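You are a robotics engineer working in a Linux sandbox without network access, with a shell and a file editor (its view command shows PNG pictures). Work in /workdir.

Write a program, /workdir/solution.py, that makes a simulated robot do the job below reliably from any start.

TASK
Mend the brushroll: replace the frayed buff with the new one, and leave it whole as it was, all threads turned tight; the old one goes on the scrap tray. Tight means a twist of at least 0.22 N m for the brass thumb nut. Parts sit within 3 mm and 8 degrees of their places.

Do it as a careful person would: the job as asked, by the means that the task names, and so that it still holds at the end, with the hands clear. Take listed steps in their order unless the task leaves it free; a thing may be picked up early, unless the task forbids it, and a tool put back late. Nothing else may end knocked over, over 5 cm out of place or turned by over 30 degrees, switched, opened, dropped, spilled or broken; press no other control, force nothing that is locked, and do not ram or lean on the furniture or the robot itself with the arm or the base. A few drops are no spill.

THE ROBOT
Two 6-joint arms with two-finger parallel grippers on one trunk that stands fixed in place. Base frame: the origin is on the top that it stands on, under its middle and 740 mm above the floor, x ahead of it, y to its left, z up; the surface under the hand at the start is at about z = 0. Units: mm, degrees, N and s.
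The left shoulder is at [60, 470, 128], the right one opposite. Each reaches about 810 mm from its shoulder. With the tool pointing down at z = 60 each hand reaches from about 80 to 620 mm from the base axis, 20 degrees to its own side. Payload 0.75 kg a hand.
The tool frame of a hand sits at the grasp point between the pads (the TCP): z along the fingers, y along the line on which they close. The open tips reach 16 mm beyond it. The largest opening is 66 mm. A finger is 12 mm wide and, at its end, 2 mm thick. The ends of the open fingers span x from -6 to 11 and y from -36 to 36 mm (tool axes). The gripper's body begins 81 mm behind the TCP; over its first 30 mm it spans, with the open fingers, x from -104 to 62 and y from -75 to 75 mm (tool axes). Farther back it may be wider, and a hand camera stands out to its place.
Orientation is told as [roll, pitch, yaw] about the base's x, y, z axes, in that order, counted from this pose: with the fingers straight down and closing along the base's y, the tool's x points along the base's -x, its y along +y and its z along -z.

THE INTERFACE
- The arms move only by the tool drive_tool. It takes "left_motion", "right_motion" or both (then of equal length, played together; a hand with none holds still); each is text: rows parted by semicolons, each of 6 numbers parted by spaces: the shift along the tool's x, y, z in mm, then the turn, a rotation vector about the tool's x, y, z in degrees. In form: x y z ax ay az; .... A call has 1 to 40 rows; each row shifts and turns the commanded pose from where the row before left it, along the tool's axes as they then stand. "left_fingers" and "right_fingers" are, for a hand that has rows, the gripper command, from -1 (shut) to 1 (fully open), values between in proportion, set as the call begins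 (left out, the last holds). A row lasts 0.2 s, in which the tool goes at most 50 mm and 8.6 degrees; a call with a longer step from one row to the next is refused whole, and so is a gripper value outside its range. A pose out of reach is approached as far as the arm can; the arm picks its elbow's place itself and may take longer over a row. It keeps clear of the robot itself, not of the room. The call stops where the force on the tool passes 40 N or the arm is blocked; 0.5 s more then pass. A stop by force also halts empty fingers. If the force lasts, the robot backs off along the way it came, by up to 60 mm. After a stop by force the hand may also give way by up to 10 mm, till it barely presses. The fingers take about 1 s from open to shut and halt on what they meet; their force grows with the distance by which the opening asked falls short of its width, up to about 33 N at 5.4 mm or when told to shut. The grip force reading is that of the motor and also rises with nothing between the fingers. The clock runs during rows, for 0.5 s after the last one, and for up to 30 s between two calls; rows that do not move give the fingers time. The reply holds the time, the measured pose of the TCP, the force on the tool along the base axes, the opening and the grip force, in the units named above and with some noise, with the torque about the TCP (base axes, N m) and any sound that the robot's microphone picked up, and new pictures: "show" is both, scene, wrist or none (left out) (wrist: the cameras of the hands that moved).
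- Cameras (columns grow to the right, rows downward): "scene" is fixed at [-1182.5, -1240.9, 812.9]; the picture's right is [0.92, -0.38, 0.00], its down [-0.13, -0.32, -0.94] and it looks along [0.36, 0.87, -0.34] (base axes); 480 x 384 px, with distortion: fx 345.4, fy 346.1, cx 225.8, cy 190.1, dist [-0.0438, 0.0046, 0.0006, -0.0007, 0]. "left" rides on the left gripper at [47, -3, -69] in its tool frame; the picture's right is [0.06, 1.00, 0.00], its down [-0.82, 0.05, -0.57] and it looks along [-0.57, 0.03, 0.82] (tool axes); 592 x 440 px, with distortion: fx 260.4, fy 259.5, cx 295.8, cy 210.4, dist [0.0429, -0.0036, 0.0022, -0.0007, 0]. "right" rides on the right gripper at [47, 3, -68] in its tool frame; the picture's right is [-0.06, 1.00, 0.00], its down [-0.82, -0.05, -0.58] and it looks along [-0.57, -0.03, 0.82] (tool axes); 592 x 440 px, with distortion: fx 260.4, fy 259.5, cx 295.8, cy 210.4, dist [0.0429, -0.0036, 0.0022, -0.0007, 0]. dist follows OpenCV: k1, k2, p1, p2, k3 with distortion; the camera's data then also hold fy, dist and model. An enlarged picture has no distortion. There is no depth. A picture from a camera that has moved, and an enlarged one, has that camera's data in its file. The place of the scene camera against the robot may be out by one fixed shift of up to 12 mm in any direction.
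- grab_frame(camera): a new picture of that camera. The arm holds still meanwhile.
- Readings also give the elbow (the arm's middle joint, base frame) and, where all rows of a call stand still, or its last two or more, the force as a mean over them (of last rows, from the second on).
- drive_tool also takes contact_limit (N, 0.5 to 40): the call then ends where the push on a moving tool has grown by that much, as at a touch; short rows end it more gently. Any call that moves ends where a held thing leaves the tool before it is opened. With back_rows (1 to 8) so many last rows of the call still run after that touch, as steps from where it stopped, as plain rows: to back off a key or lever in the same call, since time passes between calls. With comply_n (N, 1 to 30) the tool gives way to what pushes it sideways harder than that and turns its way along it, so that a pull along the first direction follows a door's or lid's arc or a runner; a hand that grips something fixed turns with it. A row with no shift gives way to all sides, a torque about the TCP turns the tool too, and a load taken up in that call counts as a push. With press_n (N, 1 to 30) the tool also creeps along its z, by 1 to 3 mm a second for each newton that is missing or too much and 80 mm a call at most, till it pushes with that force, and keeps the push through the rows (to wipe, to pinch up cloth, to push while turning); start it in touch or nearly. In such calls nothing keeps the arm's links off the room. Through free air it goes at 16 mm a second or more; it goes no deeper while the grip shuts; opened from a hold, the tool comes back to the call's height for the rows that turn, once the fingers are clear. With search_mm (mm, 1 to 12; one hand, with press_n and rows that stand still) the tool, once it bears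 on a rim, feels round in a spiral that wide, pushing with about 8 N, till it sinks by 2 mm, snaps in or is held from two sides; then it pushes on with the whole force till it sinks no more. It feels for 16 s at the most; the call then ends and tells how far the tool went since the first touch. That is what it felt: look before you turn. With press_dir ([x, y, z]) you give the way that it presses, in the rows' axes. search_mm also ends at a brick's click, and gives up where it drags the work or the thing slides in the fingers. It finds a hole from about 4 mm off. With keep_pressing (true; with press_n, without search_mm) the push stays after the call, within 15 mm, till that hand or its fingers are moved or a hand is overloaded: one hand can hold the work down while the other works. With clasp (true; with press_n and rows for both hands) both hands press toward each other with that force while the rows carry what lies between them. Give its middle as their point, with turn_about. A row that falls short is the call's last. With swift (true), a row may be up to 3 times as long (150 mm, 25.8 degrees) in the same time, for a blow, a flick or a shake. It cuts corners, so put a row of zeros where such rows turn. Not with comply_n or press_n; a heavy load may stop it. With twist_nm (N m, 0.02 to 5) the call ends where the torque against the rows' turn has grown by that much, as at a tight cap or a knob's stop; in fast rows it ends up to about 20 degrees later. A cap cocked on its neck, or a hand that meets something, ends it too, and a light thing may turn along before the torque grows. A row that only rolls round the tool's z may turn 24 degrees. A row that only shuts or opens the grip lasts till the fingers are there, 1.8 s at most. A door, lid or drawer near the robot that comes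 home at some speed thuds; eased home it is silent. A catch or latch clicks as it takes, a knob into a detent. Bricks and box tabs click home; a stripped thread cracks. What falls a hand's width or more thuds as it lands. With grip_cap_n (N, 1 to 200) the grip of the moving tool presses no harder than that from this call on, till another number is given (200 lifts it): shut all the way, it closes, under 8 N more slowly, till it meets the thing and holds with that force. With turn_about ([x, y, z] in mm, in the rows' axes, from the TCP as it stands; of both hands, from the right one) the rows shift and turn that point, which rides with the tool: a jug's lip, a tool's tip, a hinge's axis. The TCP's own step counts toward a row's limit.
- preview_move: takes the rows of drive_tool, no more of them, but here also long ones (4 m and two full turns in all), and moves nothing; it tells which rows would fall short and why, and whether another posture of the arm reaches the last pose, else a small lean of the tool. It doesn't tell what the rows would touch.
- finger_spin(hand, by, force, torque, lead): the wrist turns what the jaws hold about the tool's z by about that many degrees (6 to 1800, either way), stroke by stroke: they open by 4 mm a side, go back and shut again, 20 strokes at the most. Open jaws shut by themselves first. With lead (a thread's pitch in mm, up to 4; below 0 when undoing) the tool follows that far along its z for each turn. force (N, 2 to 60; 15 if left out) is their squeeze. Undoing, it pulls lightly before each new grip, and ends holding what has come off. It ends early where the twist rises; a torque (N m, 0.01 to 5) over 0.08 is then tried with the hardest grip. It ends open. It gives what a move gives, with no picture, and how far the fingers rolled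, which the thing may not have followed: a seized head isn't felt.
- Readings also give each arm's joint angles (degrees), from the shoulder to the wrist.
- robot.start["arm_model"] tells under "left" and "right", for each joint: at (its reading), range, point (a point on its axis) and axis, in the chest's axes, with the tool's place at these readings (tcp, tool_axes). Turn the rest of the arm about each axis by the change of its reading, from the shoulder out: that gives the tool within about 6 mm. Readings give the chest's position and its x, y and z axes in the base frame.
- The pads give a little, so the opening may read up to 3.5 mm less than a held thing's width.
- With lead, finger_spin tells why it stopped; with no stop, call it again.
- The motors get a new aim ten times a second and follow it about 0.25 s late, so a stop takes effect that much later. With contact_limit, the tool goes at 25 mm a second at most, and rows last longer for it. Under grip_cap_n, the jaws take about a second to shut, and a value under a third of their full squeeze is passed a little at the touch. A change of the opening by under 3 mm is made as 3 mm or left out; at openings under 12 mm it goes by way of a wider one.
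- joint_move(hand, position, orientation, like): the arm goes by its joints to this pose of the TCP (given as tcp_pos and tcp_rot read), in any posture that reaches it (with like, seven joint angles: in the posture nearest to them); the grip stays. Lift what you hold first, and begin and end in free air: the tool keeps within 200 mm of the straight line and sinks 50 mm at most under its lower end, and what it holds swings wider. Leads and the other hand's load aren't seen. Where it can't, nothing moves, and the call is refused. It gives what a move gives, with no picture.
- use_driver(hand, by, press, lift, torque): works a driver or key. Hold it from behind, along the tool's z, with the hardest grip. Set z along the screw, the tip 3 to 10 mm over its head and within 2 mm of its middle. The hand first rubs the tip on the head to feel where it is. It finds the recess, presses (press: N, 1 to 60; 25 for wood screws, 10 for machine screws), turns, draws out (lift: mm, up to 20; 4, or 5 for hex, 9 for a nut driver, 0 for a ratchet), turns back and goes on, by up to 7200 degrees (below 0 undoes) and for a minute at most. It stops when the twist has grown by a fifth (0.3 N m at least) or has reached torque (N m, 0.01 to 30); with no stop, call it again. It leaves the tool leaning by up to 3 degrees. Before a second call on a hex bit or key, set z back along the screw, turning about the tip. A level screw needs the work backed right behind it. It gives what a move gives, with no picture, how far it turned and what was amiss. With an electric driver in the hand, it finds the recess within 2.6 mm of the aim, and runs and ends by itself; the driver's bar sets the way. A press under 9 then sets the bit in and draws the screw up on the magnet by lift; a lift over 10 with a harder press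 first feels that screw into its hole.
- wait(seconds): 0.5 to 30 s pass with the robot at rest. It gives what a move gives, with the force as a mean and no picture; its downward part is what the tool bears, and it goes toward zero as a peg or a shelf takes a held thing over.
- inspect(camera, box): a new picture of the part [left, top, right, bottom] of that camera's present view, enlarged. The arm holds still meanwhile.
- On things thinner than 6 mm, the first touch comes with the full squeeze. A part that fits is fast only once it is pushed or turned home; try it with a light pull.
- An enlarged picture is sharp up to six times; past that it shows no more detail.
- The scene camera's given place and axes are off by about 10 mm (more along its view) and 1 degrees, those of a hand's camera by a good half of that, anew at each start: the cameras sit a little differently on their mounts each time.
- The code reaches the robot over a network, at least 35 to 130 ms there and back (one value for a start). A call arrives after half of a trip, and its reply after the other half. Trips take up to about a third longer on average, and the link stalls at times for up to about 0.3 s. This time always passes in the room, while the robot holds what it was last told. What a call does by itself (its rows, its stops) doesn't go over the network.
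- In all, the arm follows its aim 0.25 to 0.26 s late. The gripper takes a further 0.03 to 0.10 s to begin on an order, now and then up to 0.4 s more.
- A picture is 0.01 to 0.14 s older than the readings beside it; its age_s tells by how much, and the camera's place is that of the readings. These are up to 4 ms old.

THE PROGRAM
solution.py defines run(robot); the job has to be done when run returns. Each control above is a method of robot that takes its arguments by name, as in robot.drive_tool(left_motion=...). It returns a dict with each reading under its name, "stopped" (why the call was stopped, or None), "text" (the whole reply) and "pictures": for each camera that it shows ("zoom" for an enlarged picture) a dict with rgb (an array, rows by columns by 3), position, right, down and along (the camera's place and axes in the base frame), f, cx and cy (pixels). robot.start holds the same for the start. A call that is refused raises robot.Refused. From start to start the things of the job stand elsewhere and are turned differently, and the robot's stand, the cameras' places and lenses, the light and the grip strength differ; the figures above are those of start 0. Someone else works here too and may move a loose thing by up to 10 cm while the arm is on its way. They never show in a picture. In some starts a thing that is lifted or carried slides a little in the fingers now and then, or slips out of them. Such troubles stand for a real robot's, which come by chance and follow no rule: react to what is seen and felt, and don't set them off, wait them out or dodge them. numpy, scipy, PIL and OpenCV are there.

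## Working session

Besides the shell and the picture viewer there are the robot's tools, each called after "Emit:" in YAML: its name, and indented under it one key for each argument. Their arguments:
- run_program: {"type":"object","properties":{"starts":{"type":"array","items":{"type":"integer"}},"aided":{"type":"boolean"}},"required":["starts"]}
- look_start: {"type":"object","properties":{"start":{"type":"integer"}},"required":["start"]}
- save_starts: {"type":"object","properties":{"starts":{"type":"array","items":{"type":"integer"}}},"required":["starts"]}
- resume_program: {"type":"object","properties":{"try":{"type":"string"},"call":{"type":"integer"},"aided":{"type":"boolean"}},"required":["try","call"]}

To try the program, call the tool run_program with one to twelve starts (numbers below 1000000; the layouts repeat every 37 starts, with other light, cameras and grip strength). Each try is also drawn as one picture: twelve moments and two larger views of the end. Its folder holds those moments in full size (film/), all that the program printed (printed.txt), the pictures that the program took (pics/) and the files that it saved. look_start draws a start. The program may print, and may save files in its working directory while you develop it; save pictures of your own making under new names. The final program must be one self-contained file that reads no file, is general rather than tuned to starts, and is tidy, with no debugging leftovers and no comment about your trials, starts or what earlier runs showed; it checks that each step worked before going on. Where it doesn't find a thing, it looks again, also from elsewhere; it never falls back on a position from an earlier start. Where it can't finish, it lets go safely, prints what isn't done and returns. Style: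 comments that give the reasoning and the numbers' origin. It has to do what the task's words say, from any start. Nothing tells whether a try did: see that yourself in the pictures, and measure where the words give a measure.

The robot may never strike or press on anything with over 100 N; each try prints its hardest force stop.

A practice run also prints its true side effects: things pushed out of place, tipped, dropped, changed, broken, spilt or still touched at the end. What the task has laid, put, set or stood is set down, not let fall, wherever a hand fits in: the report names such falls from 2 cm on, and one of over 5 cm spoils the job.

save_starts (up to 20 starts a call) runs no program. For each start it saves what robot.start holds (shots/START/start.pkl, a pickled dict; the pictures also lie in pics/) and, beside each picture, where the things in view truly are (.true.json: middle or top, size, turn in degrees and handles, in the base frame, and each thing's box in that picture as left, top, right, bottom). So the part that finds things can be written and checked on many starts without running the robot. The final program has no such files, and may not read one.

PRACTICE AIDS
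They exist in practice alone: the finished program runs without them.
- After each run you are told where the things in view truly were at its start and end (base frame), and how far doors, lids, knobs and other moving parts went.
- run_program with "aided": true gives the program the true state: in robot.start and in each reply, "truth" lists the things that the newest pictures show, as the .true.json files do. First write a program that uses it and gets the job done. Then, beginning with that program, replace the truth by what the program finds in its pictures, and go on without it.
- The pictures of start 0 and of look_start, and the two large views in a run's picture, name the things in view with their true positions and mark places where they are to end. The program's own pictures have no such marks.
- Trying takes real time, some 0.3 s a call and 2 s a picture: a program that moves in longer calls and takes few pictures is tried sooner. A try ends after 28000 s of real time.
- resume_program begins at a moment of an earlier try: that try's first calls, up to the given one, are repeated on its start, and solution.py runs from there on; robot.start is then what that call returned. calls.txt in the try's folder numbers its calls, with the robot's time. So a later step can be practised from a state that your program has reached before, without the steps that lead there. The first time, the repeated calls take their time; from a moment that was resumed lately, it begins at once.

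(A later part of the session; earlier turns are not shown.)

Emit:
run_program:
  starts: [0,2,9,20,23,24,27,29,80,87,35,11]
  aided: true

```text
start 0: the program ran to its end; ended at 1023 s after 571 calls; force stops 0; side effects: none; picture: runs/040_start0/film.png
truly, at the start (base frame, mm): brushroll stand middle [241.0, 79.0, 65.0], turned -69.0 degrees; black bristle ring middle [241.0, 79.0, 40.0], turned -69.0 degrees; black bristle ring middle [241.0, 79.0, 58.0], turned -69.0 degrees; buff middle [254.0, 142.0, 11.0], turned -38.0 degrees; tan bristle ring middle [241.0, 79.0, 94.0], turned -69.0 degrees; clamping flange middle [241.0, 79.0, 109.0], turned -69.0 degrees; brass thumb nut middle [241.0, 79.0, 124.0], turned -69.0 degrees; frayed buff middle [241.0, 79.0, 76.0], turned -69.0 degrees; scrap tray middle [300.0, -162.0, 12.0], turned -137.0 degrees; forest cut-out middle [382.0, 408.0, 58.0], turned -93.0 degrees; brushroll leaflet middle [511.0, 105.0, 133.0], turned -97.0 degrees; fir cut-out middle [299.0, 442.0, 59.0], turned -93.0 degrees; moose cut-out middle [211.0, 394.0, 41.0], turned -93.0 degrees; flameless candle middle [406.0, 577.0, 23.0], turned -93.0 degrees; gift box leaflet middle [513.0, -345.0, 133.0], turned 87.0 degrees; forest scene leaflet middle [561.0, 599.0, 133.0], turned -93.0 degrees
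truly, at the end (base frame, mm): brushroll stand middle [239.0, 84.0, 65.0], turned -67.0 degrees; black bristle ring middle [239.0, 84.0, 40.0], turned -68.0 degrees; black bristle ring middle [239.0, 83.0, 58.0], turned -68.0 degrees; buff middle [239.0, 84.0, 76.0], turned -157.0 degrees; tan bristle ring middle [239.0, 83.0, 94.0], turned -67.0 degrees; clamping flange middle [239.0, 84.0, 109.0], turned -67.0 degrees; brass thumb nut middle [239.0, 84.0, 124.0], turned -40.0 degrees; frayed buff middle [303.0, -164.0, 13.0], turned 158.0 degrees; scrap tray middle [300.0, -162.0, 12.0], turned -137.0 degrees; moose cut-out middle [211.0, 394.0, 41.0], turned -93.0 degrees; fir cut-out middle [299.0, 442.0, 59.0], turned -93.0 degrees; forest cut-out middle [382.0, 408.0, 58.0], turned -93.0 degrees; shortbread middle [309.0, -489.0, 10.0], turned -8.0 degrees; gift box leaflet middle [513.0, -345.0, 133.0], turned 87.0 degrees; slotted scene base middle [278.0, 614.0, 15.0], turned -93.0 degrees; brushroll leaflet middle [511.0, 105.0, 133.0], turned -97.0 degrees
truly, parts that move: green gift box right front ear turns from 90 (shut) to 0 (open) degrees: -0 at the start, -0 to -0 on the way, -0 at the end
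The brushroll has its new buff, the nut is tight, and the frayed buff is on the scrap tray.

start 2: the program ran to its end; ended at 3706 s after 1216 calls; force stops 0; side effects: none; picture: runs/040_start2/film.png
truly, at the start (base frame, mm): brushroll stand middle [341.0, 73.0, 66.0], turned -39.0 degrees; black bristle ring middle [341.0, 73.0, 41.0], turned -39.0 degrees; black bristle ring middle [341.0, 73.0, 59.0], turned -39.0 degrees; buff middle [285.0, 77.0, 11.0], turned -62.0 degrees; tan bristle ring middle [342.0, 73.0, 95.0], turned -39.0 degrees; clamping flange middle [342.0, 73.0, 110.0], turned -39.0 degrees; brass thumb nut middle [342.0, 73.0, 125.0], turned -39.0 degrees; frayed buff middle [342.0, 73.0, 77.0], turned -39.0 degrees; scrap tray middle [320.0, -180.0, 12.0], turned 179.0 degrees; moose cut-out middle [222.0, 358.0, 41.0], turned -89.0 degrees; brushroll leaflet middle [570.0, 125.0, 133.0], turned -89.0 degrees; fir cut-out middle [306.0, 412.0, 59.0], turned -89.0 degrees; forest cut-out middle [391.0, 384.0, 58.0], turned -89.0 degrees
truly, at the end (base frame, mm): brushroll stand middle [344.0, 44.0, 65.0], turned -31.0 degrees; black bristle ring middle [344.0, 44.0, 40.0], turned -32.0 degrees; black bristle ring middle [344.0, 44.0, 58.0], turned -32.0 degrees; buff middle [344.0, 44.0, 76.0], turned 58.0 degrees; tan bristle ring middle [344.0, 44.0, 94.0], turned -32.0 degrees; clamping flange middle [344.0, 44.0, 109.0], turned -32.0 degrees; brass thumb nut middle [344.0, 44.0, 124.0], turned -64.0 degrees; frayed buff middle [322.0, -177.0, 13.0], turned -102.0 degrees; scrap tray middle [320.0, -180.0, 12.0], turned 179.0 degrees; moose cut-out middle [222.0, 358.0, 41.0], turned -89.0 degrees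; fir cut-out middle [306.0, 412.0, 59.0], turned -89.0 degrees; forest cut-out middle [391.0, 384.0, 58.0], turned -89.0 degrees; slotted scene base middle [272.0, 581.0, 15.0], turned -89.0 degrees; shortbread middle [385.0, -516.0, 10.0], turned -4.0 degrees; flameless candle middle [402.0, 554.0, 23.0], turned -89.0 degrees; gift box leaflet middle [578.0, -357.0, 133.0], turned 91.0 degrees
the hand felt its load go.
The brushroll has its new buff, the nut is tight, and the frayed buff is on the scrap tray.

start 9: the program ran to its end; ended at 1182 s after 617 calls; force stops 0; side effects: none; picture: runs/040_start9/film.png
truly, at the start (base frame, mm): brushroll stand middle [215.0, 5.0, 66.0], turned -66.0 degrees; black bristle ring middle [215.0, 5.0, 41.0], turned -66.0 degrees; black bristle ring middle [215.0, 5.0, 59.0], turned -66.0 degrees; buff middle [221.0, 84.0, 11.0], turned -86.0 degrees; tan bristle ring middle [215.0, 4.0, 95.0], turned -66.0 degrees; clamping flange middle [215.0, 4.0, 110.0], turned -66.0 degrees; brass thumb nut middle [215.0, 4.0, 126.0], turned -66.0 degrees; frayed buff middle [215.0, 5.0, 77.0], turned -66.0 degrees; scrap tray middle [314.0, -220.0, 12.0], turned -49.0 degrees; brushroll leaflet middle [508.0, 136.0, 133.0], turned -90.0 degrees; gift box leaflet middle [577.0, -316.0, 133.0], turned 91.0 degrees; shortbread middle [382.0, -473.0, 10.0], turned -4.0 degrees; moose cut-out middle [231.0, 404.0, 41.0], turned -89.0 degrees; forest cut-out middle [401.0, 428.0, 58.0], turned -89.0 degrees; fir cut-out middle [316.0, 457.0, 59.0], turned -89.0 degrees
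truly, at the end (base frame, mm): brushroll stand middle [211.0, 27.0, 65.0], turned -64.0 degrees; black bristle ring middle [211.0, 27.0, 40.0], turned -64.0 degrees; black bristle ring middle [211.0, 27.0, 58.0], turned -64.0 degrees; buff middle [212.0, 27.0, 76.0], turned -152.0 degrees; tan bristle ring middle [211.0, 27.0, 94.0], turned -62.0 degrees; clamping flange middle [211.0, 27.0, 109.0], turned -63.0 degrees; brass thumb nut middle [211.0, 27.0, 124.0], turned -141.0 degrees; frayed buff middle [315.0, -218.0, 13.0], turned -90.0 degrees; scrap tray middle [312.0, -218.0, 12.0], turned -49.0 degrees; moose cut-out middle [231.0, 404.0, 41.0], turned -89.0 degrees; fir cut-out middle [316.0, 457.0, 59.0], turned -89.0 degrees; forest cut-out middle [401.0, 428.0, 58.0], turned -89.0 degrees; shortbread middle [382.0, -473.0, 10.0], turned -4.0 degrees; slotted scene base middle [284.0, 627.0, 15.0], turned -89.0 degrees; gift box leaflet middle [577.0, -316.0, 133.0], turned 91.0 degrees; brushroll leaflet middle [508.0, 136.0, 133.0], turned -90.0 degrees
The brushroll has its new buff, the nut is tight, and the frayed buff is on the scrap tray.

start 20: the program ran to its end; ended at 1227 s after 636 calls; force stops 0; side effects: none; picture: runs/040_start20/film.png
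truly, at the start (base frame, mm): brushroll stand middle [194.0, -34.0, 65.0], turned -16.0 degrees; black bristle ring middle [194.0, -34.0, 40.0], turned -16.0 degrees; black bristle ring middle [194.0, -34.0, 58.0], turned -16.0 degrees; buff middle [202.0, 27.0, 10.0], turned -40.0 degrees; tan bristle ring middle [194.0, -34.0, 94.0], turned -16.0 degrees; frayed buff middle [194.0, -34.0, 76.0], turned -16.0 degrees; scrap tray middle [303.0, -287.0, 12.0], turned 128.0 degrees; fir cut-out middle [334.0, 408.0, 59.0], turned -92.0 degrees; forest cut-out middle [418.0, 375.0, 58.0], turned -92.0 degrees; flameless candle middle [437.0, 545.0, 23.0], turned -92.0 degrees; forest scene leaflet middle [592.0, 571.0, 133.0], turned -92.0 degrees; slotted scene base middle [308.0, 578.0, 15.0], turned -92.0 degrees; gift box leaflet middle [568.0, -374.0, 133.0], turned 88.0 degrees; shortbread middle [367.0, -524.0, 10.0], turned -6.0 degrees; brushroll leaflet middle [549.0, 108.0, 133.0], turned -86.0 degrees
truly, at the end (base frame, mm): brushroll stand middle [196.0, -10.0, 65.0], turned -16.0 degrees; black bristle ring middle [196.0, -10.0, 40.0], turned -16.0 degrees; black bristle ring middle [196.0, -10.0, 58.0], turned -16.0 degrees; buff middle [196.0, -10.0, 76.0], turned -106.0 degrees; tan bristle ring middle [196.0, -10.0, 94.0], turned -17.0 degrees; clamping flange middle [196.0, -10.0, 109.0], turned -16.0 degrees; brass thumb nut middle [196.0, -10.0, 124.0], turned -62.0 degrees; frayed buff middle [306.0, -287.0, 13.0], turned -53.0 degrees; scrap tray middle [303.0, -287.0, 12.0], turned 128.0 degrees; fir cut-out middle [334.0, 408.0, 59.0], turned -92.0 degrees; forest cut-out middle [418.0, 375.0, 58.0], turned -92.0 degrees; shortbread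 middle [367.0, -524.0, 10.0], turned -6.0 degrees; slotted scene base middle [308.0, 578.0, 15.0], turned -92.0 degrees; flameless candle middle [437.0, 545.0, 23.0], turned -92.0 degrees; gift box leaflet middle [568.0, -374.0, 133.0], turned 88.0 degrees; forest scene leaflet middle [592.0, 571.0, 133.0], turned -92.0 degrees
the hand felt its load go.
The brushroll has its new buff, the nut is tight, and the frayed buff is on the scrap tray.

start 23: the program ran to its end; ended at 1140 s after 614 calls; force stops 0; side effects: none; picture: runs/040_start23/film.png
truly, at the start (base frame, mm): brushroll stand middle [244.0, 73.0, 67.0], turned -74.0 degrees; black bristle ring middle [244.0, 74.0, 42.0], turned -74.0 degrees; black bristle ring middle [244.0, 74.0, 60.0], turned -74.0 degrees; buff middle [238.0, 149.0, 11.0], turned -84.0 degrees; tan bristle ring middle [245.0, 73.0, 96.0], turned -74.0 degrees; clamping flange middle [245.0, 72.0, 111.0], turned -74.0 degrees; brass thumb nut middle [245.0, 72.0, 126.0], turned -74.0 degrees; frayed buff middle [245.0, 73.0, 78.0], turned -74.0 degrees; scrap tray middle [242.0, -175.0, 12.0], turned -18.0 degrees; forest cut-out middle [364.0, 395.0, 58.0], turned -93.0 degrees; fir cut-out middle [281.0, 429.0, 59.0], turned -93.0 degrees; brushroll leaflet middle [532.0, 124.0, 133.0], turned -87.0 degrees; moose cut-out middle [193.0, 381.0, 41.0], turned -93.0 degrees; gift box leaflet middle [496.0, -358.0, 133.0], turned 87.0 degrees; flameless candle middle [388.0, 564.0, 23.0], turned -93.0 degrees; forest scene leaflet middle [543.0, 586.0, 133.0], turned -93.0 degrees
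truly, at the end (base frame, mm): brushroll stand middle [238.0, 81.0, 65.0], turned -69.0 degrees; black bristle ring middle [238.0, 81.0, 40.0], turned -69.0 degrees; black bristle ring middle [238.0, 81.0, 58.0], turned -69.0 degrees; buff middle [238.0, 80.0, 76.0], turned -159.0 degrees; tan bristle ring middle [238.0, 80.0, 94.0], turned -159.0 degrees; clamping flange middle [239.0, 81.0, 109.0], turned -69.0 degrees; brass thumb nut middle [238.0, 81.0, 124.0], turned -70.0 degrees; frayed buff middle [245.0, -175.0, 13.0], turned -32.0 degrees; scrap tray middle [242.0, -175.0, 12.0], turned -18.0 degrees; fir cut-out middle [281.0, 429.0, 59.0], turned -93.0 degrees; moose cut-out middle [193.0, 381.0, 41.0], turned -93.0 degrees; forest cut-out middle [364.0, 395.0, 58.0], turned -93.0 degrees; shortbread middle [292.0, -503.0, 10.0], turned -8.0 degrees; gift box leaflet middle [496.0, -358.0, 133.0], turned 87.0 degrees; slotted scene base middle [259.0, 600.0, 15.0], turned -93.0 degrees; forest scene leaflet middle [543.0, 586.0, 133.0], turned -93.0 degrees
the tan ring has been moved.
The brushroll has its new buff, the nut is tight, and the frayed buff is on the scrap tray.

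start 24: the program ran to its end; ended at 1578 s after 892 calls; force stops 0; side effects: none; picture: runs/040_start24/film.png
truly, at the start (base frame, mm): brushroll stand middle [268.0, 149.0, 65.0], turned -114.0 degrees; black bristle ring middle [268.0, 149.0, 40.0], turned -114.0 degrees; black bristle ring middle [268.0, 149.0, 58.0], turned -114.0 degrees; buff middle [267.0, 219.0, 11.0], turned -91.0 degrees; tan bristle ring middle [268.0, 149.0, 94.0], turned -114.0 degrees; clamping flange middle [268.0, 149.0, 109.0], turned -114.0 degrees; brass thumb nut middle [268.0, 149.0, 124.0], turned -114.0 degrees; frayed buff middle [268.0, 149.0, 76.0], turned -114.0 degrees; scrap tray middle [357.0, -235.0, 12.0], turned 55.0 degrees; forest cut-out middle [360.0, 453.0, 58.0], turned -86.0 degrees; fir cut-out middle [273.0, 477.0, 59.0], turned -86.0 degrees; moose cut-out middle [192.0, 418.0, 41.0], turned -86.0 degrees; brushroll leaflet middle [533.0, 169.0, 133.0], turned -90.0 degrees; flameless candle middle [362.0, 624.0, 23.0], turned -86.0 degrees; forest scene leaflet middle [513.0, 665.0, 133.0], turned -86.0 degrees; slotted scene base middle [230.0, 644.0, 15.0], turned -86.0 degrees
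truly, at the end (base frame, mm): brushroll stand middle [258.0, 157.0, 65.0], turned -116.0 degrees; black bristle ring middle [258.0, 157.0, 40.0], turned -112.0 degrees; black bristle ring middle [258.0, 157.0, 58.0], turned -112.0 degrees; buff middle [258.0, 157.0, 76.0], turned 154.0 degrees; tan bristle ring middle [258.0, 157.0, 94.0], turned -116.0 degrees; clamping flange middle [258.0, 157.0, 109.0], turned -116.0 degrees; brass thumb nut middle [258.0, 157.0, 124.0], turned -119.0 degrees; frayed buff middle [361.0, -183.0, 13.0], turned -105.0 degrees; scrap tray middle [358.0, -183.0, 12.0], turned 55.0 degrees; moose cut-out middle [192.0, 418.0, 41.0], turned -86.0 degrees; fir cut-out middle [273.0, 477.0, 59.0], turned -86.0 degrees; forest cut-out middle [360.0, 453.0, 58.0], turned -86.0 degrees; shortbread middle [399.0, -446.0, 10.0], turned -1.0 degrees; slotted scene base middle [230.0, 644.0, 15.0], turned -86.0 degrees; brushroll leaflet middle [533.0, 169.0, 133.0], turned -90.0 degrees; gift box leaflet middle [584.0, -277.0, 133.0], turned 94.0 degrees
truly, parts that move: green gift box right front ear turns from 90 (shut) to 0 (open) degrees: -0 at the start, -0 to -0 on the way, -0 at the end
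the frayed buff sits badly in the hand.
the frayed buff sits badly in the hand.
the frayed buff is not between the fingers.
something is in the way under the frayed buff.
the frayed buff is not between the fingers.
the frayed buff is not between the fingers.
The brushroll has its new buff, the nut is tight, and the frayed buff is on the scrap tray.

start 27: the program ran to its end; ended at 1165 s after 616 calls; force stops 0; side effects: none; picture: runs/040_start27/film.png
truly, at the start (base frame, mm): brushroll stand middle [316.0, 57.0, 65.0], turned -35.0 degrees; black bristle ring middle [316.0, 57.0, 40.0], turned -35.0 degrees; black bristle ring middle [316.0, 57.0, 58.0], turned -35.0 degrees; buff middle [357.0, 116.0, 11.0], turned -57.0 degrees; tan bristle ring middle [316.0, 57.0, 94.0], turned -35.0 degrees; clamping flange middle [316.0, 57.0, 109.0], turned -35.0 degrees; brass thumb nut middle [316.0, 57.0, 124.0], turned -35.0 degrees; frayed buff middle [316.0, 57.0, 76.0], turned -35.0 degrees; scrap tray middle [274.0, -142.0, 12.0], turned 134.0 degrees; moose cut-out middle [247.0, 353.0, 41.0], turned -94.0 degrees; brushroll leaflet middle [576.0, 101.0, 133.0], turned -87.0 degrees; gift box leaflet middle [540.0, -389.0, 133.0], turned 86.0 degrees; fir cut-out middle [335.0, 400.0, 59.0], turned -94.0 degrees; forest cut-out middle [418.0, 365.0, 58.0], turned -94.0 degrees; green gift box right front ear middle [688.0, -168.0, 2.0], turned to -0.0 degrees (shut 90.0, open 0.0)
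truly, at the end (base frame, mm): brushroll stand middle [301.0, 44.0, 65.0], turned -28.0 degrees; black bristle ring middle [302.0, 44.0, 40.0], turned -28.0 degrees; black bristle ring middle [302.0, 44.0, 58.0], turned -28.0 degrees; buff middle [302.0, 44.0, 76.0], turned -28.0 degrees; tan bristle ring middle [302.0, 43.0, 94.0], turned -28.0 degrees; clamping flange middle [302.0, 44.0, 109.0], turned -27.0 degrees; brass thumb nut middle [301.0, 44.0, 124.0], turned -41.0 degrees; frayed buff middle [275.0, -141.0, 13.0], turned -66.0 degrees; scrap tray middle [274.0, -142.0, 12.0], turned 134.0 degrees; moose cut-out middle [247.0, 353.0, 41.0], turned -94.0 degrees; fir cut-out middle [335.0, 400.0, 59.0], turned -94.0 degrees; forest cut-out middle [418.0, 365.0, 58.0], turned -94.0 degrees; shortbread middle [335.0, -531.0, 10.0], turned -8.0 degrees; slotted scene base middle [315.0, 572.0, 15.0], turned -94.0 degrees; gift box leaflet middle [540.0, -389.0, 133.0], turned 86.0 degrees; flameless candle middle [443.0, 534.0, 23.0], turned -94.0 degrees
truly, parts that move: green gift box right front ear turns from 90 (shut) to 0 (open) degrees: -0 at the start, -0 to -0 on the way, -0 at the end
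The brushroll has its new buff, the nut is tight, and the frayed buff is on the scrap tray.

start 29: the program ran to its end; ended at 1602 s after 843 calls; force stops 0; side effects: none; picture: runs/040_start29/film.png
truly, at the start (base frame, mm): brushroll stand middle [270.0, -20.0, 65.0], turned -157.0 degrees; black bristle ring middle [270.0, -20.0, 40.0], turned -157.0 degrees; black bristle ring middle [270.0, -20.0, 58.0], turned -157.0 degrees; buff middle [343.0, 752.0, 27.0], turned -11.0 degrees; tan bristle ring middle [270.0, -20.0, 94.0], turned -157.0 degrees; clamping flange middle [270.0, -20.0, 109.0], turned -157.0 degrees; brass thumb nut middle [270.0, -20.0, 124.0], turned -157.0 degrees; frayed buff middle [270.0, -20.0, 76.0], turned -157.0 degrees; scrap tray middle [229.0, -213.0, 12.0], turned -107.0 degrees; gift box leaflet middle [530.0, -314.0, 133.0], turned 88.0 degrees; brushroll leaflet middle [527.0, 181.0, 133.0], turned -90.0 degrees; shortbread middle [329.0, -463.0, 10.0], turned -7.0 degrees; green gift box right side middle [667.0, -192.0, 2.0], turned to 0.0 degrees (shut 90.0, open 0.0); green gift box right front ear middle [670.0, -89.0, 2.0], turned to -0.0 degrees (shut 90.0, open 0.0); moose cut-out middle [213.0, 419.0, 41.0], turned -92.0 degrees
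truly, at the end (base frame, mm): brushroll stand middle [270.0, -20.0, 65.0], turned -157.0 degrees; black bristle ring middle [270.0, -20.0, 40.0], turned -157.0 degrees; black bristle ring middle [270.0, -20.0, 58.0], turned -157.0 degrees; buff middle [270.0, -20.0, 76.0], turned -157.0 degrees; tan bristle ring middle [270.0, -20.0, 94.0], turned -157.0 degrees; clamping flange middle [270.0, -20.0, 109.0], turned -157.0 degrees; brass thumb nut middle [270.0, -20.0, 124.0], turned -151.0 degrees; frayed buff middle [229.0, -212.0, 13.0], turned -167.0 degrees; scrap tray middle [232.0, -213.0, 12.0], turned -107.0 degrees; moose cut-out middle [213.0, 419.0, 41.0], turned -92.0 degrees; forest cut-out middle [384.0, 436.0, 58.0], turned -92.0 degrees; shortbread middle [329.0, -463.0, 10.0], turned -7.0 degrees; gift box leaflet middle [530.0, -314.0, 133.0], turned 88.0 degrees; slotted scene base middle [275.0, 639.0, 15.0], turned -92.0 degrees; brushroll leaflet middle [527.0, 181.0, 133.0], turned -90.0 degrees
truly, parts that move: green gift box right side turns from 90 (shut) to 0 (open) degrees: 0 at the start, 0 to 0 on the way, 0 at the end; green gift box right front ear turns from 90 (shut) to 0 (open) degrees: -0 at the start, -0 to -0 on the way, -0 at the end
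the hand met something beside the new buff.
the hand felt its load go.
The brushroll has its new buff, the nut is tight, and the frayed buff is on the scrap tray.

start 80: the program ran to its end; ended at 768 s after 512 calls; force stops 0; side effects: none; picture: runs/040_start80/film.png
truly, at the start (base frame, mm): brushroll stand middle [296.0, 63.0, 65.0], turned -71.0 degrees; black bristle ring middle [296.0, 63.0, 40.0], turned -71.0 degrees; black bristle ring middle [296.0, 63.0, 58.0], turned -71.0 degrees; buff middle [382.0, 187.0, 9.0], turned -89.0 degrees; tan bristle ring middle [296.0, 63.0, 94.0], turned -71.0 degrees; clamping flange middle [296.0, 63.0, 109.0], turned -71.0 degrees; brass thumb nut middle [296.0, 63.0, 124.0], turned -71.0 degrees; frayed buff middle [296.0, 63.0, 76.0], turned -71.0 degrees; scrap tray middle [220.0, -286.0, 12.0], turned -144.0 degrees; brushroll leaflet middle [532.0, 173.0, 133.0], turned -86.0 degrees; gift box leaflet middle [591.0, -288.0, 133.0], turned 94.0 degrees; moose cut-out middle [203.0, 410.0, 41.0], turned -86.0 degrees; forest cut-out middle [371.0, 444.0, 58.0], turned -86.0 degrees; fir cut-out middle [284.0, 468.0, 59.0], turned -86.0 degrees; shortbread middle [406.0, -456.0, 10.0], turned -1.0 degrees
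truly, at the end (base frame, mm): brushroll stand middle [295.0, 64.0, 65.0], turned -72.0 degrees; black bristle ring middle [295.0, 64.0, 40.0], turned -72.0 degrees; black bristle ring middle [295.0, 64.0, 58.0], turned -72.0 degrees; buff middle [294.0, 64.0, 76.0], turned 18.0 degrees; tan bristle ring middle [295.0, 63.0, 94.0], turned -72.0 degrees; clamping flange middle [294.0, 64.0, 109.0], turned -73.0 degrees; brass thumb nut middle [295.0, 64.0, 124.0], turned -101.0 degrees; frayed buff middle [219.0, -286.0, 13.0], turned -118.0 degrees; scrap tray middle [219.0, -284.0, 12.0], turned -145.0 degrees; moose cut-out middle [203.0, 410.0, 41.0], turned -86.0 degrees; fir cut-out middle [284.0, 468.0, 59.0], turned -86.0 degrees; forest cut-out middle [371.0, 444.0, 58.0], turned -86.0 degrees; shortbread middle [406.0, -456.0, 10.0], turned -1.0 degrees; slotted scene base middle [242.0, 635.0, 15.0], turned -86.0 degrees; brushroll leaflet middle [532.0, 173.0, 133.0], turned -86.0 degrees; gift box leaflet middle [591.0, -288.0, 133.0], turned 94.0 degrees
The brushroll has its new buff, the nut is tight, and the frayed buff is on the scrap tray.

start 87: the program ran to its end; ended at 1267 s after 753 calls; force stops 0; side effects: none; picture: runs/040_start87/film.png
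truly, at the start (base frame, mm): brushroll stand middle [184.0, -39.0, 65.0], turned -87.0 degrees; black bristle ring middle [184.0, -39.0, 40.0], turned -87.0 degrees; black bristle ring middle [184.0, -39.0, 58.0], turned -87.0 degrees; buff middle [192.0, 118.0, 9.0], turned -41.0 degrees; tan bristle ring middle [184.0, -39.0, 94.0], turned -87.0 degrees; clamping flange middle [184.0, -39.0, 109.0], turned -87.0 degrees; brass thumb nut middle [184.0, -39.0, 124.0], turned -87.0 degrees; frayed buff middle [184.0, -39.0, 76.0], turned -87.0 degrees; scrap tray middle [356.0, 113.0, 12.0], turned 0.0 degrees; brushroll leaflet middle [563.0, 123.0, 133.0], turned -89.0 degrees; gift box leaflet middle [568.0, -322.0, 133.0], turned 91.0 degrees; forest cut-out middle [392.0, 421.0, 58.0], turned -89.0 degrees; moose cut-out middle [222.0, 397.0, 41.0], turned -89.0 degrees; fir cut-out middle [306.0, 450.0, 59.0], turned -89.0 degrees; shortbread middle [374.0, -479.0, 10.0], turned -4.0 degrees
truly, at the end (base frame, mm): brushroll stand middle [184.0, -39.0, 65.0], turned -87.0 degrees; black bristle ring middle [184.0, -39.0, 40.0], turned -87.0 degrees; black bristle ring middle [184.0, -39.0, 58.0], turned -87.0 degrees; buff middle [184.0, -39.0, 76.0], turned 5.0 degrees; tan bristle ring middle [184.0, -39.0, 94.0], turned -86.0 degrees; clamping flange middle [183.0, -38.0, 109.0], turned -88.0 degrees; brass thumb nut middle [184.0, -39.0, 124.0], turned -136.0 degrees; frayed buff middle [358.0, 110.0, 13.0], turned -90.0 degrees; scrap tray middle [358.0, 113.0, 12.0], turned 0.0 degrees; moose cut-out middle [222.0, 397.0, 41.0], turned -89.0 degrees; fir cut-out middle [306.0, 450.0, 59.0], turned -89.0 degrees; forest cut-out middle [392.0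, 421.0, 58.0], turned -89.0 degrees; shortbread middle [374.0, -479.0, 10.0], turned -4.0 degrees; slotted scene base middle [275.0, 620.0, 15.0], turned -89.0 degrees; flameless candle middle [405.0, 591.0, 23.0], turned -89.0 degrees; gift box leaflet middle [568.0, -322.0, 133.0], turned 91.0 degrees
the new buff does not go down the spindle.
the new buff sits badly in the hand.
the new buff sits badly in the hand.
the hand felt its load go.
the tan ring has been moved.
The brushroll has its new buff, the nut is tight, and the frayed buff is on the scrap tray.

start 35: the program ran to its end; ended at 908 s after 523 calls; force stops 0; side effects: none; picture: runs/040_start35/film.png
truly, at the start (base frame, mm): brushroll stand middle [188.0, -56.0, 74.0], turned -82.0 degrees; buff middle [228.0, 22.0, 10.0], turned -30.0 degrees; scrap tray middle [392.0, -379.0, 12.0], turned 121.0 degrees; fir cut-out middle [305.0, 343.0, 59.0], turned -86.0 degrees; slotted scene base middle [262.0, 511.0, 15.0], turned -86.0 degrees; flameless candle middle [394.0, 490.0, 23.0], turned -86.0 degrees; forest cut-out middle [392.0, 319.0, 58.0], turned -86.0 degrees; forest scene leaflet middle [545.0, 531.0, 133.0], turned -86.0 degrees; gift box leaflet middle [614.0, -412.0, 133.0], turned 94.0 degrees; shortbread middle [429.0, -580.0, 10.0], turned -1.0 degrees
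truly, at the end (base frame, mm): brushroll stand middle [188.0, -41.0, 65.0], turned -77.0 degrees; black bristle ring middle [188.0, -41.0, 40.0], turned -77.0 degrees; black bristle ring middle [188.0, -41.0, 58.0], turned -77.0 degrees; buff middle [188.0, -41.0, 76.0], turned 13.0 degrees; tan bristle ring middle [188.0, -41.0, 94.0], turned -78.0 degrees; clamping flange middle [188.0, -41.0, 109.0], turned -77.0 degrees; brass thumb nut middle [188.0, -41.0, 124.0], turned -85.0 degrees; frayed buff middle [394.0, -383.0, 13.0], turned -148.0 degrees; scrap tray middle [392.0, -379.0, 12.0], turned 121.0 degrees; fir cut-out middle [305.0, 343.0, 59.0], turned -86.0 degrees; forest cut-out middle [392.0, 319.0, 58.0], turned -86.0 degrees; slotted scene base middle [262.0, 511.0, 15.0], turned -86.0 degrees; flameless candle middle [394.0, 490.0, 23.0], turned -86.0 degrees; shortbread middle [429.0, -580.0, 10.0], turned -1.0 degrees; forest scene leaflet middle [545.0, 531.0, 133.0], turned -86.0 degrees; gift box leaflet middle [614.0, -412.0, 133.0], turned 94.0 degrees
The brushroll has its new buff, the nut is tight, and the frayed buff is on the scrap tray.

start 11: the program ran to its end; ended at 2209 s after 951 calls; force stops 0; side effects: none; picture: runs/040_start11/film.png
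truly, at the start (base frame, mm): brushroll stand middle [249.0, 141.0, 66.0], turned -102.0 degrees; scrap tray middle [188.0, -167.0, 12.0], turned 176.0 degrees; forest cut-out middle [422.0, 405.0, 58.0], turned -96.0 degrees; fir cut-out middle [340.0, 444.0, 59.0], turned -96.0 degrees; moose cut-out middle [251.0, 400.0, 41.0], turned -96.0 degrees; brushroll leaflet middle [533.0, 101.0, 133.0], turned -91.0 degrees; shortbread middle [306.0, -488.0, 10.0], turned -11.0 degrees; gift box leaflet middle [517.0, -353.0, 133.0], turned 84.0 degrees; flameless candle middle [454.0, 573.0, 23.0], turned -96.0 degrees; slotted scene base middle [327.0, 616.0, 15.0], turned -96.0 degrees; forest scene leaflet middle [610.0, 588.0, 133.0], turned -96.0 degrees
truly, at the end (base frame, mm): brushroll stand middle [235.0, 133.0, 65.0], turned -92.0 degrees; black bristle ring middle [234.0, 133.0, 40.0], turned -91.0 degrees; black bristle ring middle [234.0, 133.0, 58.0], turned -91.0 degrees; buff middle [235.0, 133.0, 76.0], turned 88.0 degrees; tan bristle ring middle [234.0, 134.0, 94.0], turned -94.0 degrees; clamping flange middle [235.0, 133.0, 109.0], turned -95.0 degrees; brass thumb nut middle [235.0, 133.0, 124.0], turned -69.0 degrees; frayed buff middle [190.0, -163.0, 13.0], turned -177.0 degrees; scrap tray middle [188.0, -167.0, 12.0], turned 176.0 degrees; moose cut-out middle [251.0, 400.0, 41.0], turned -96.0 degrees; fir cut-out middle [340.0, 444.0, 59.0], turned -96.0 degrees; shortbread middle [306.0, -488.0, 10.0], turned -11.0 degrees; gift box leaflet middle [517.0, -353.0, 133.0], turned 84.0 degrees; slotted scene base middle [327.0, 616.0, 15.0], turned -96.0 degrees
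The brushroll has its new buff, the nut is tight, and the frayed buff is on the scrap tray.
```

```bash
cd /workdir && ./lg 040_start2 "glide\|stroke\|waited\|settled" | grep -v "TRUE \(tan\|clamp\|brass\|frayed\|scrap\)" | head -150 | cut -c1-130 | awk '/TRUE/{t[$2]=$0; next} /at foot/{for(k in t) print t[k]; delete t} {print}' | head -70
```

```text
calib 0.20733014903719532 3271 [ 1.84 0.26 -0.62 -3.99 -1.12 -2.1 -2. 2.18 -1.21 0.04 0.08 0.06] [-0.54 0.14 -0.12 0.44 0.76 -0.13
stand [340. 72. 0.] tray [ 322. -180. 0.]
 SEE sight v017 new buff [392.2 -521.0 12.7] n [-0.06 0.08 0.99] share 0.16 score 0.29 y0 side -3.7
 SEE sight v018 new buff [390.9 -517.1 20.2] n [-0.08 -0.06 0.99] share 0.21 score 0.27 y0 side -3.2
 SEE sight v019 new buff [300.7 523.7 16.4] n [0.01 0.01 1. ] share 0.29 score 0.44 y0 side 2.0
 SEE sight v020 new buff [302.5 524.0 16.3] n [-0. 0. 1.] share 0.29 score 0.43 y0 side -39.7
 TRUE buff [285.0, 77.0, 11.0] -62.0 6
 TRUE brushroll stand [341.0, 73.0, 66.0] -39.0 1
at foot [342. 72. 0.] [286. 76. 0.] 56.142675390472796 06:54:55
 SEE stand v024 thumb nut [344.8 72.4 135.6] n [ 0.03 -0.02 1. ] share 0.88 score 0.83 y1 side 27.0
pressing c60 t=143 l [343.1 72.2 136.0] [0.0 0.4 -4.0] F [-2.2 3.9 11.4] Tz 0.08 w 32.9 22.5 
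 TRUE buff [275.0, 76.0, 10.0] -71.0 1
 TRUE brushroll stand [342.0, 73.0, 65.0] -39.0 0
at foot [344. 72. 0.] [276. 76. 0.] 68.11754546370561 07:03:59
 SEE stand v028 thumb nut [344.4 72.2 134.9] n [ 0.02 -0.01 1. ] share 0.86 score 0.83 y1 side -32.5
pressing c93 t=289 l [345.3 71.9 134.3] [-0.3 -0.2 -2.8] F [-2.4 4.3 15.8] Tz 0.07 w 32.6 21.5 
 TRUE buff [268.0, 77.0, 10.0] -77.0 0
 TRUE brushroll stand [342.0, 72.0, 65.0] -39.0 0
at foot [344. 72. 0.] [268. 76. 0.] 76.10519036176179 07:12:08
 SEE stand v032 thumb nut [344.9 71.2 134.4] n [ 0. -0.01 1. ] share 0.85 score 0.84 y1 side -39.0
pressing c124 t=434 l [346.5 71.5 136.7] [-0.2 -0.5 -2.6] F [0.4 0.3 12.8] Tz 0.05 w 32.3 22.1 
 TRUE buff [248.0, 60.0, 27.0] -136.0 90
 TRUE brushroll stand [338.0, 62.0, 73.0] -25.0 7
at foot [332. 60. 0.] [250. 58. 0.] 82.02438661763951 07:25:43
 SEE stand v036 thumb nut [349.5 62.8 141.5] n [0.12 0.02 0.99] share 0.94 score 0.84 y1 side -37.7
pinched c160 t=590 l [237.4 57.7 19.1] [0.3 29.8 -178.1] F [-2.0 1.3 0.5] Tz -0.01 w 0.0 16.3 
pulled c163 t=614 l [199.0 57.9 25.4] [-1.5 30.2 -179.2] F [0.3 -1.3 -1.6] Tz -0.07 w 0.0 16.6 
 TRUE buff [257.0, 83.0, 27.0] -90.0 90
 TRUE brushroll stand [336.0, 60.0, 65.0] -33.0 0
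at foot [338. 60. 0.] [262. 88. 0.] 80.99382692526635 07:26:43
 SEE stand v040 thumb nut [338.7 59.1 133.0] n [0.01 0.01 1. ] share 0.85 score 0.84 y1 side -33.0
pressing c185 t=653 l [340.4 59.1 132.2] [-0.3 -0.2 -20.0] F [-2.9 3.9 13.6] Tz 0.0 w 32.6 20.9 
at foot [338. 60. 0.] [260. 88. 0.] 82.87339742040264 07:34:41
 SEE stand v044 thumb nut [338.4 59.0 133.9] n [ 0. -0.01 1. ] share 0.83 score 0.84 y1 side 29.5
pressing c220 t=800 l [339.3 59.0 132.3] [-0.1 0.1 -19.5] F [-2.2 3.6 14.9] Tz -0.01 w 32.3 23.1 
 TRUE brushroll stand [337.0, 59.0, 65.0] -33.0 0
at foot [338. 58. 0.] [262. 86. 0.] 80.99382692526635 07:40:25
 SEE stand v048 thumb nut [338.9 58.2 134.2] n [ 0.01 -0.01 1. ] share 0.84 score 0.84 y1 side 33.5
pressing c255 t=948 l [338.9 58.3 136.7] [-0.3 0.2 -20.2] F [-2.8 6.8 16.6] Tz 0.03 w 32.3 23.0 
 TRUE brushroll stand [337.0, 58.0, 65.0] -33.0 0
at foot [338. 58. 0.] [262. 88. 0.] 81.70679286326198 07:48:10
 SEE stand v052 thumb nut [339.7 57.2 134.4] n [ 0.01 -0.01 1. ] share 0.85 score 0.85 y1 side 33.0
pressing c286 t=1092 l [338.8 57.4 135.5] [-0.1 0.0 -21.5] F [-4.0 6.1 10.0] Tz 0.01 w 32.3 22.5 
 TRUE brushroll stand [338.0, 57.0, 65.0] -33.0 0
at foot [340. 56. 0.] [260. 88. 0.] 86.16263691415206 07:53:23
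 SEE stand v056 thumb nut [339.8 56.6 135.1] n [ 0.02 -0.03 1. ] share 0.85 score 0.86 y1 side 37.3
pressing c317 t=1236 l [339.8 56.4 137.9] [0.0 0.1 -21.6] F [-4.3 8.4 10.6] Tz 0.03 w 32.3 22.6 
at foot [340. 56. 0.] [262. 88. 0.] 84.30895563343196 07:58:21
 SEE stand v060 thumb nut [340.0 55.9 134.8] n [ 0.03 -0.02 1. ] share 0.88 score 0.85 y1 side -42.8
pressing c350 t=1381 l [340.3 55.8 136.8] [-0.1 -0.1 -22.2] F [-5.7 9.4 14.8] Tz 0.0 w 32.3 22.1 
 TRUE brushroll stand [338.0, 55.0, 65.0] -33.0 0
at foot [340. 54. 0.] [262. 90. 0.] 85.90692637965812 08:06:48
 SEE stand v064 thumb nut [340.7 54.3 134.8] n [ 0.02 -0.03 1. ] share 0.83 score 0.85 y1 side -3.7
pressing c382 t=1525 l [341.3 54.1 136.7] [-0.2 -0.0 -24.6] F [-2.5 7.1 16.5] Tz 0.03 w 32.3 22.5 
 TRUE brushroll stand [339.0, 53.0, 65.0] -32.0 0
at foot [340. 52. 0.] [262. 90. 0.] 86.76404785393545 08:17:08
 SEE stand v068 thumb nut [341.4 52.9 134.6] n [ 0.01 -0.02 1. ] share 0.86 score 0.85 y1 side 43.3
pressing c415 t=1670 l [341.7 52.8 137.5] [-0.2 -0.3 -26.0] F [-3.3 5.6 17.1] Tz 0.04 w 32.3 23.2 
 TRUE brushroll stand [340.0, 52.0, 65.0] -32.0 0
at foot [342. 52. 0.] [260. 90. 0.] 90.37698822156003 08:25:31
 SEE stand v072 thumb nut [342.0 51.5 135.0] n [ 0.02 -0.03 1. ] share 0.84 score 0.85 y1 side 40.5
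pressing c447 t=1814 l [343.4 51.0 138.7] [-0.3 -0.2 -24.6] F [-2.8 5.7 17.9] Tz -0.02 w 32.3 22.5 
 TRUE brushroll stand [340.0, 51.0, 65.0] -32.0 0
at foot [342. 50. 0.] [260. 88. 0.] 90.37698822156003 08:32:03
 SEE stand v076 thumb nut [342.5 50.2 135.0] n [ 0.02 -0.03 1. ] share 0.86 score 0.85 y1 side -4.0
pressing c479 t=1959 l [342.1 50.4 137.3] [0.0 -0.1 -24.9] F [-2.6 6.2 17.0] Tz -0.01 w 32.3 22.4 
 TRUE brushroll stand [341.0, 50.0, 65.0] -32.0 0
at foot [342. 50. 0.] [262. 90. 0.] 89.44271909999159 08:38:27
 SEE stand v080 thumb nut [343.1 49.1 134.3] n [ 0.01 -0.02 1. ] share 0.83 score 0.84 y1 side 26.0
pressing c510 t=2102 l [342.7 49.3 136.2] [-0.3 -0.1 -26.5] F [-4.1 7.8 10.7] Tz 0.0 w 32.3 22.5 
```

```bash
cd /workdir && for s in 0 2 9 20 23 24 27 35 11; do echo == $s; grep "at foot\|pinched\|pulled" runs/040_start$s/log.txt | cut -c1-90 | sed 's/  */ /g'; done
```

```text
== 0
at foot [236. 84. 0.] [250. 146. 0.] 63.56099432828282 06:54:54
at foot [236. 86. 0.] [250. 162. 0.] 77.27871634544663 06:58:20
pinched c85 t=214 l [251.3 166.3 23.5] [0.4 -30.2 -101.1] F [-0.8 1.7 0.5] Tz 0.02 w 45.7 
pulled c88 t=239 l [262.0 205.0 36.5] [-0.3 -30.2 -100.7] F [2.4 -2.7 -1.0] Tz 0.06 w 45.0
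at foot [234. 88. 0.] [262. 194. 0.] 109.63576058932597 06:59:48
== 2
at foot [342. 72. 0.] [286. 76. 0.] 56.142675390472796 06:54:55
at foot [344. 72. 0.] [276. 76. 0.] 68.11754546370561 07:03:59
at foot [344. 72. 0.] [268. 76. 0.] 76.10519036176179 07:12:08
at foot [332. 60. 0.] [250. 58. 0.] 82.02438661763951 07:25:43
pinched c160 t=590 l [237.4 57.7 19.1] [0.3 29.8 -178.1] F [-2.0 1.3 0.5] Tz -0.01 w 0.0 1
pulled c163 t=614 l [199.0 57.9 25.4] [-1.5 30.2 -179.2] F [0.3 -1.3 -1.6] Tz -0.07 w 0.0 
at foot [338. 60. 0.] [262. 88. 0.] 80.99382692526635 07:26:43
at foot [338. 60. 0.] [260. 88. 0.] 82.87339742040264 07:34:41
at foot [338. 58. 0.] [262. 86. 0.] 80.99382692526635 07:40:25
at foot [338. 58. 0.] [262. 88. 0.] 81.70679286326198 07:48:10
at foot [340. 56. 0.] [260. 88. 0.] 86.16263691415206 07:53:23
at foot [340. 56. 0.] [262. 88. 0.] 84.30895563343196 07:58:21
at foot [340. 54. 0.] [262. 90. 0.] 85.90692637965812 08:06:48
at foot [340. 52. 0.] [262. 90. 0.] 86.76404785393545 08:17:08
at foot [342. 52. 0.] [260. 90. 0.] 90.37698822156003 08:25:31
at foot [342. 50. 0.] [260. 88. 0.] 90.37698822156003 08:32:03
at foot [342. 50. 0.] [262. 90. 0.] 89.44271909999159 08:38:27
at foot [342. 48. 0.] [260. 90. 0.] 92.13034245024816 08:45:15
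at foot [344. 48. 0.] [260. 90. 0.] 93.91485505499116 08:51:21
at foot [344. 46. 0.] [260. 90. 0.] 94.82615672903758 08:58:10
at foot [344. 44. 0.] [260. 90. 0.] 95.77055915050303 09:05:46
at foot [346. 44. 0.] [258. 90. 0.] 99.29753269845128 09:13:15
== 9
at foot [212. 10. 0.] [218. 90. 0.] 80.22468448052632 06:54:37
at foot [208. 12. 0.] [218. 88. 0.] 76.6550715869472 06:59:52
at foot [210. 20. 0.] [222. 100. 0.] 80.89499366462674 07:07:38
pinched c118 t=362 l [222.2 105.7 20.4] [-0.1 -29.9 -98.5] F [-0.1 3.8 0.6] Tz 0.0 w 45.9 
pulled c121 t=387 l [232.3 149.7 38.5] [-0.2 -30.1 -98.4] F [2.5 -2.6 -1.3] Tz 0.11 w 44.8
at foot [208. 30. 0.] None False 07:09:08
== 20
at foot [192. -34. 0.] [200. 28. 0.] 62.51399843235114 06:54:49
at foot [192. -30. 0.] [196. 52. 0.] 82.09750300709517 07:02:46
at foot [194. -18. 0.] [200. 64. 0.] 82.21921916437786 07:14:58
pinched c123 t=426 l [201.0 68.9 23.3] [0.2 -30.0 -94.5] F [-0.6 7.6 6.9] Tz 0.04 w 44.4 1
pulled c126 t=451 l [207.0 116.6 33.3] [0.4 -28.8 -94.6] F [1.2 -3.8 -1.5] Tz 0.05 w 44.0 
at foot [190. -8. 0.] None False 07:16:31
== 23
at foot [246. 74. 0.] [240. 150. 0.] 76.23647421018367 06:54:15
at foot [244. 76. 0.] [236. 168. 0.] 92.34717104492157 07:05:08
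pinched c92 t=284 l [236.6 175.5 22.0] [0.0 -29.9 -84.9] F [-0.5 4.4 6.3] Tz 0.09 w 46.8 1
pulled c95 t=308 l [230.4 215.3 42.6] [0.1 -30.2 -85.6] F [0.9 -2.5 -1.6] Tz 0.0 w 43.9 17
at foot [240. 80. 0.] None False 07:06:27
== 24
at foot [272. 146. 0.] [270. 218. 0.] 72.02777242147643 06:54:29
at foot [272. 150. 0.] [270. 230. 0.] 80.02499609497022 06:58:40
pinched c86 t=232 l [271.4 234.7 22.7] [0.3 -30.2 -88.9] F [0.3 1.1 6.3] Tz -0.08 w 47.1 1
pulled c89 t=256 l [269.0 275.6 36.9] [0.3 -30.0 -89.1] F [2.9 -1.4 -1.8] Tz 0.04 w 45.0 1
at foot [268. 154. 0.] [266. 262. 0.] 108.01851693112621 07:00:09
== 27
at foot [314. 56. 0.] [356. 116. 0.] 73.23933369440222 06:54:15
at foot [310. 48. 0.] [352. 116. 0.] 79.92496481075234 07:02:43
at foot [300. 42. 0.] None False 07:05:01
== 35
at foot [186. -48. 0.] [224. 22. 0.] 79.64923100695951 06:54:47
pinched c60 t=145 l [226.6 25.9 22.3] [0.6 -30.1 -119.2] F [-1.0 3.3 3.2] Tz -0.04 w 46.2 
pulled c63 t=170 l [250.4 67.7 30.3] [-0.9 -28.7 -118.1] F [1.6 -1.7 -2.2] Tz 0.02 w 43.9 
at foot [182. -42. 0.] None False 06:56:33
== 11
at foot [250. 142. 0.] None False 06:55:01
at foot [250. 142. 0.] None False 07:05:57
at foot [244. 138. 0.] None False 07:17:31
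at foot [246. 132. 0.] None False 07:21:27
at foot [246. 126. 0.] [214. 174. 0.] 57.688820407423826 07:36:50
at foot [246. 122. 0.] [208. 190. 0.] 77.89736837660179 07:51:21
pinched c451 t=1407 l [207.1 196.4 22.5] [0.2 -30.0 -60.5] F [-1.4 4.7 4.7] Tz 0.09 w 45.3
pulled c454 t=1431 l [182.0 231.1 47.3] [0.6 -30.2 -60.8] F [1.3 -2.1 -1.2] Tz 0.01 w 44.6
at foot [238. 134. 0.] [178. 226. 0.] 109.83624174196785 07:52:45
```

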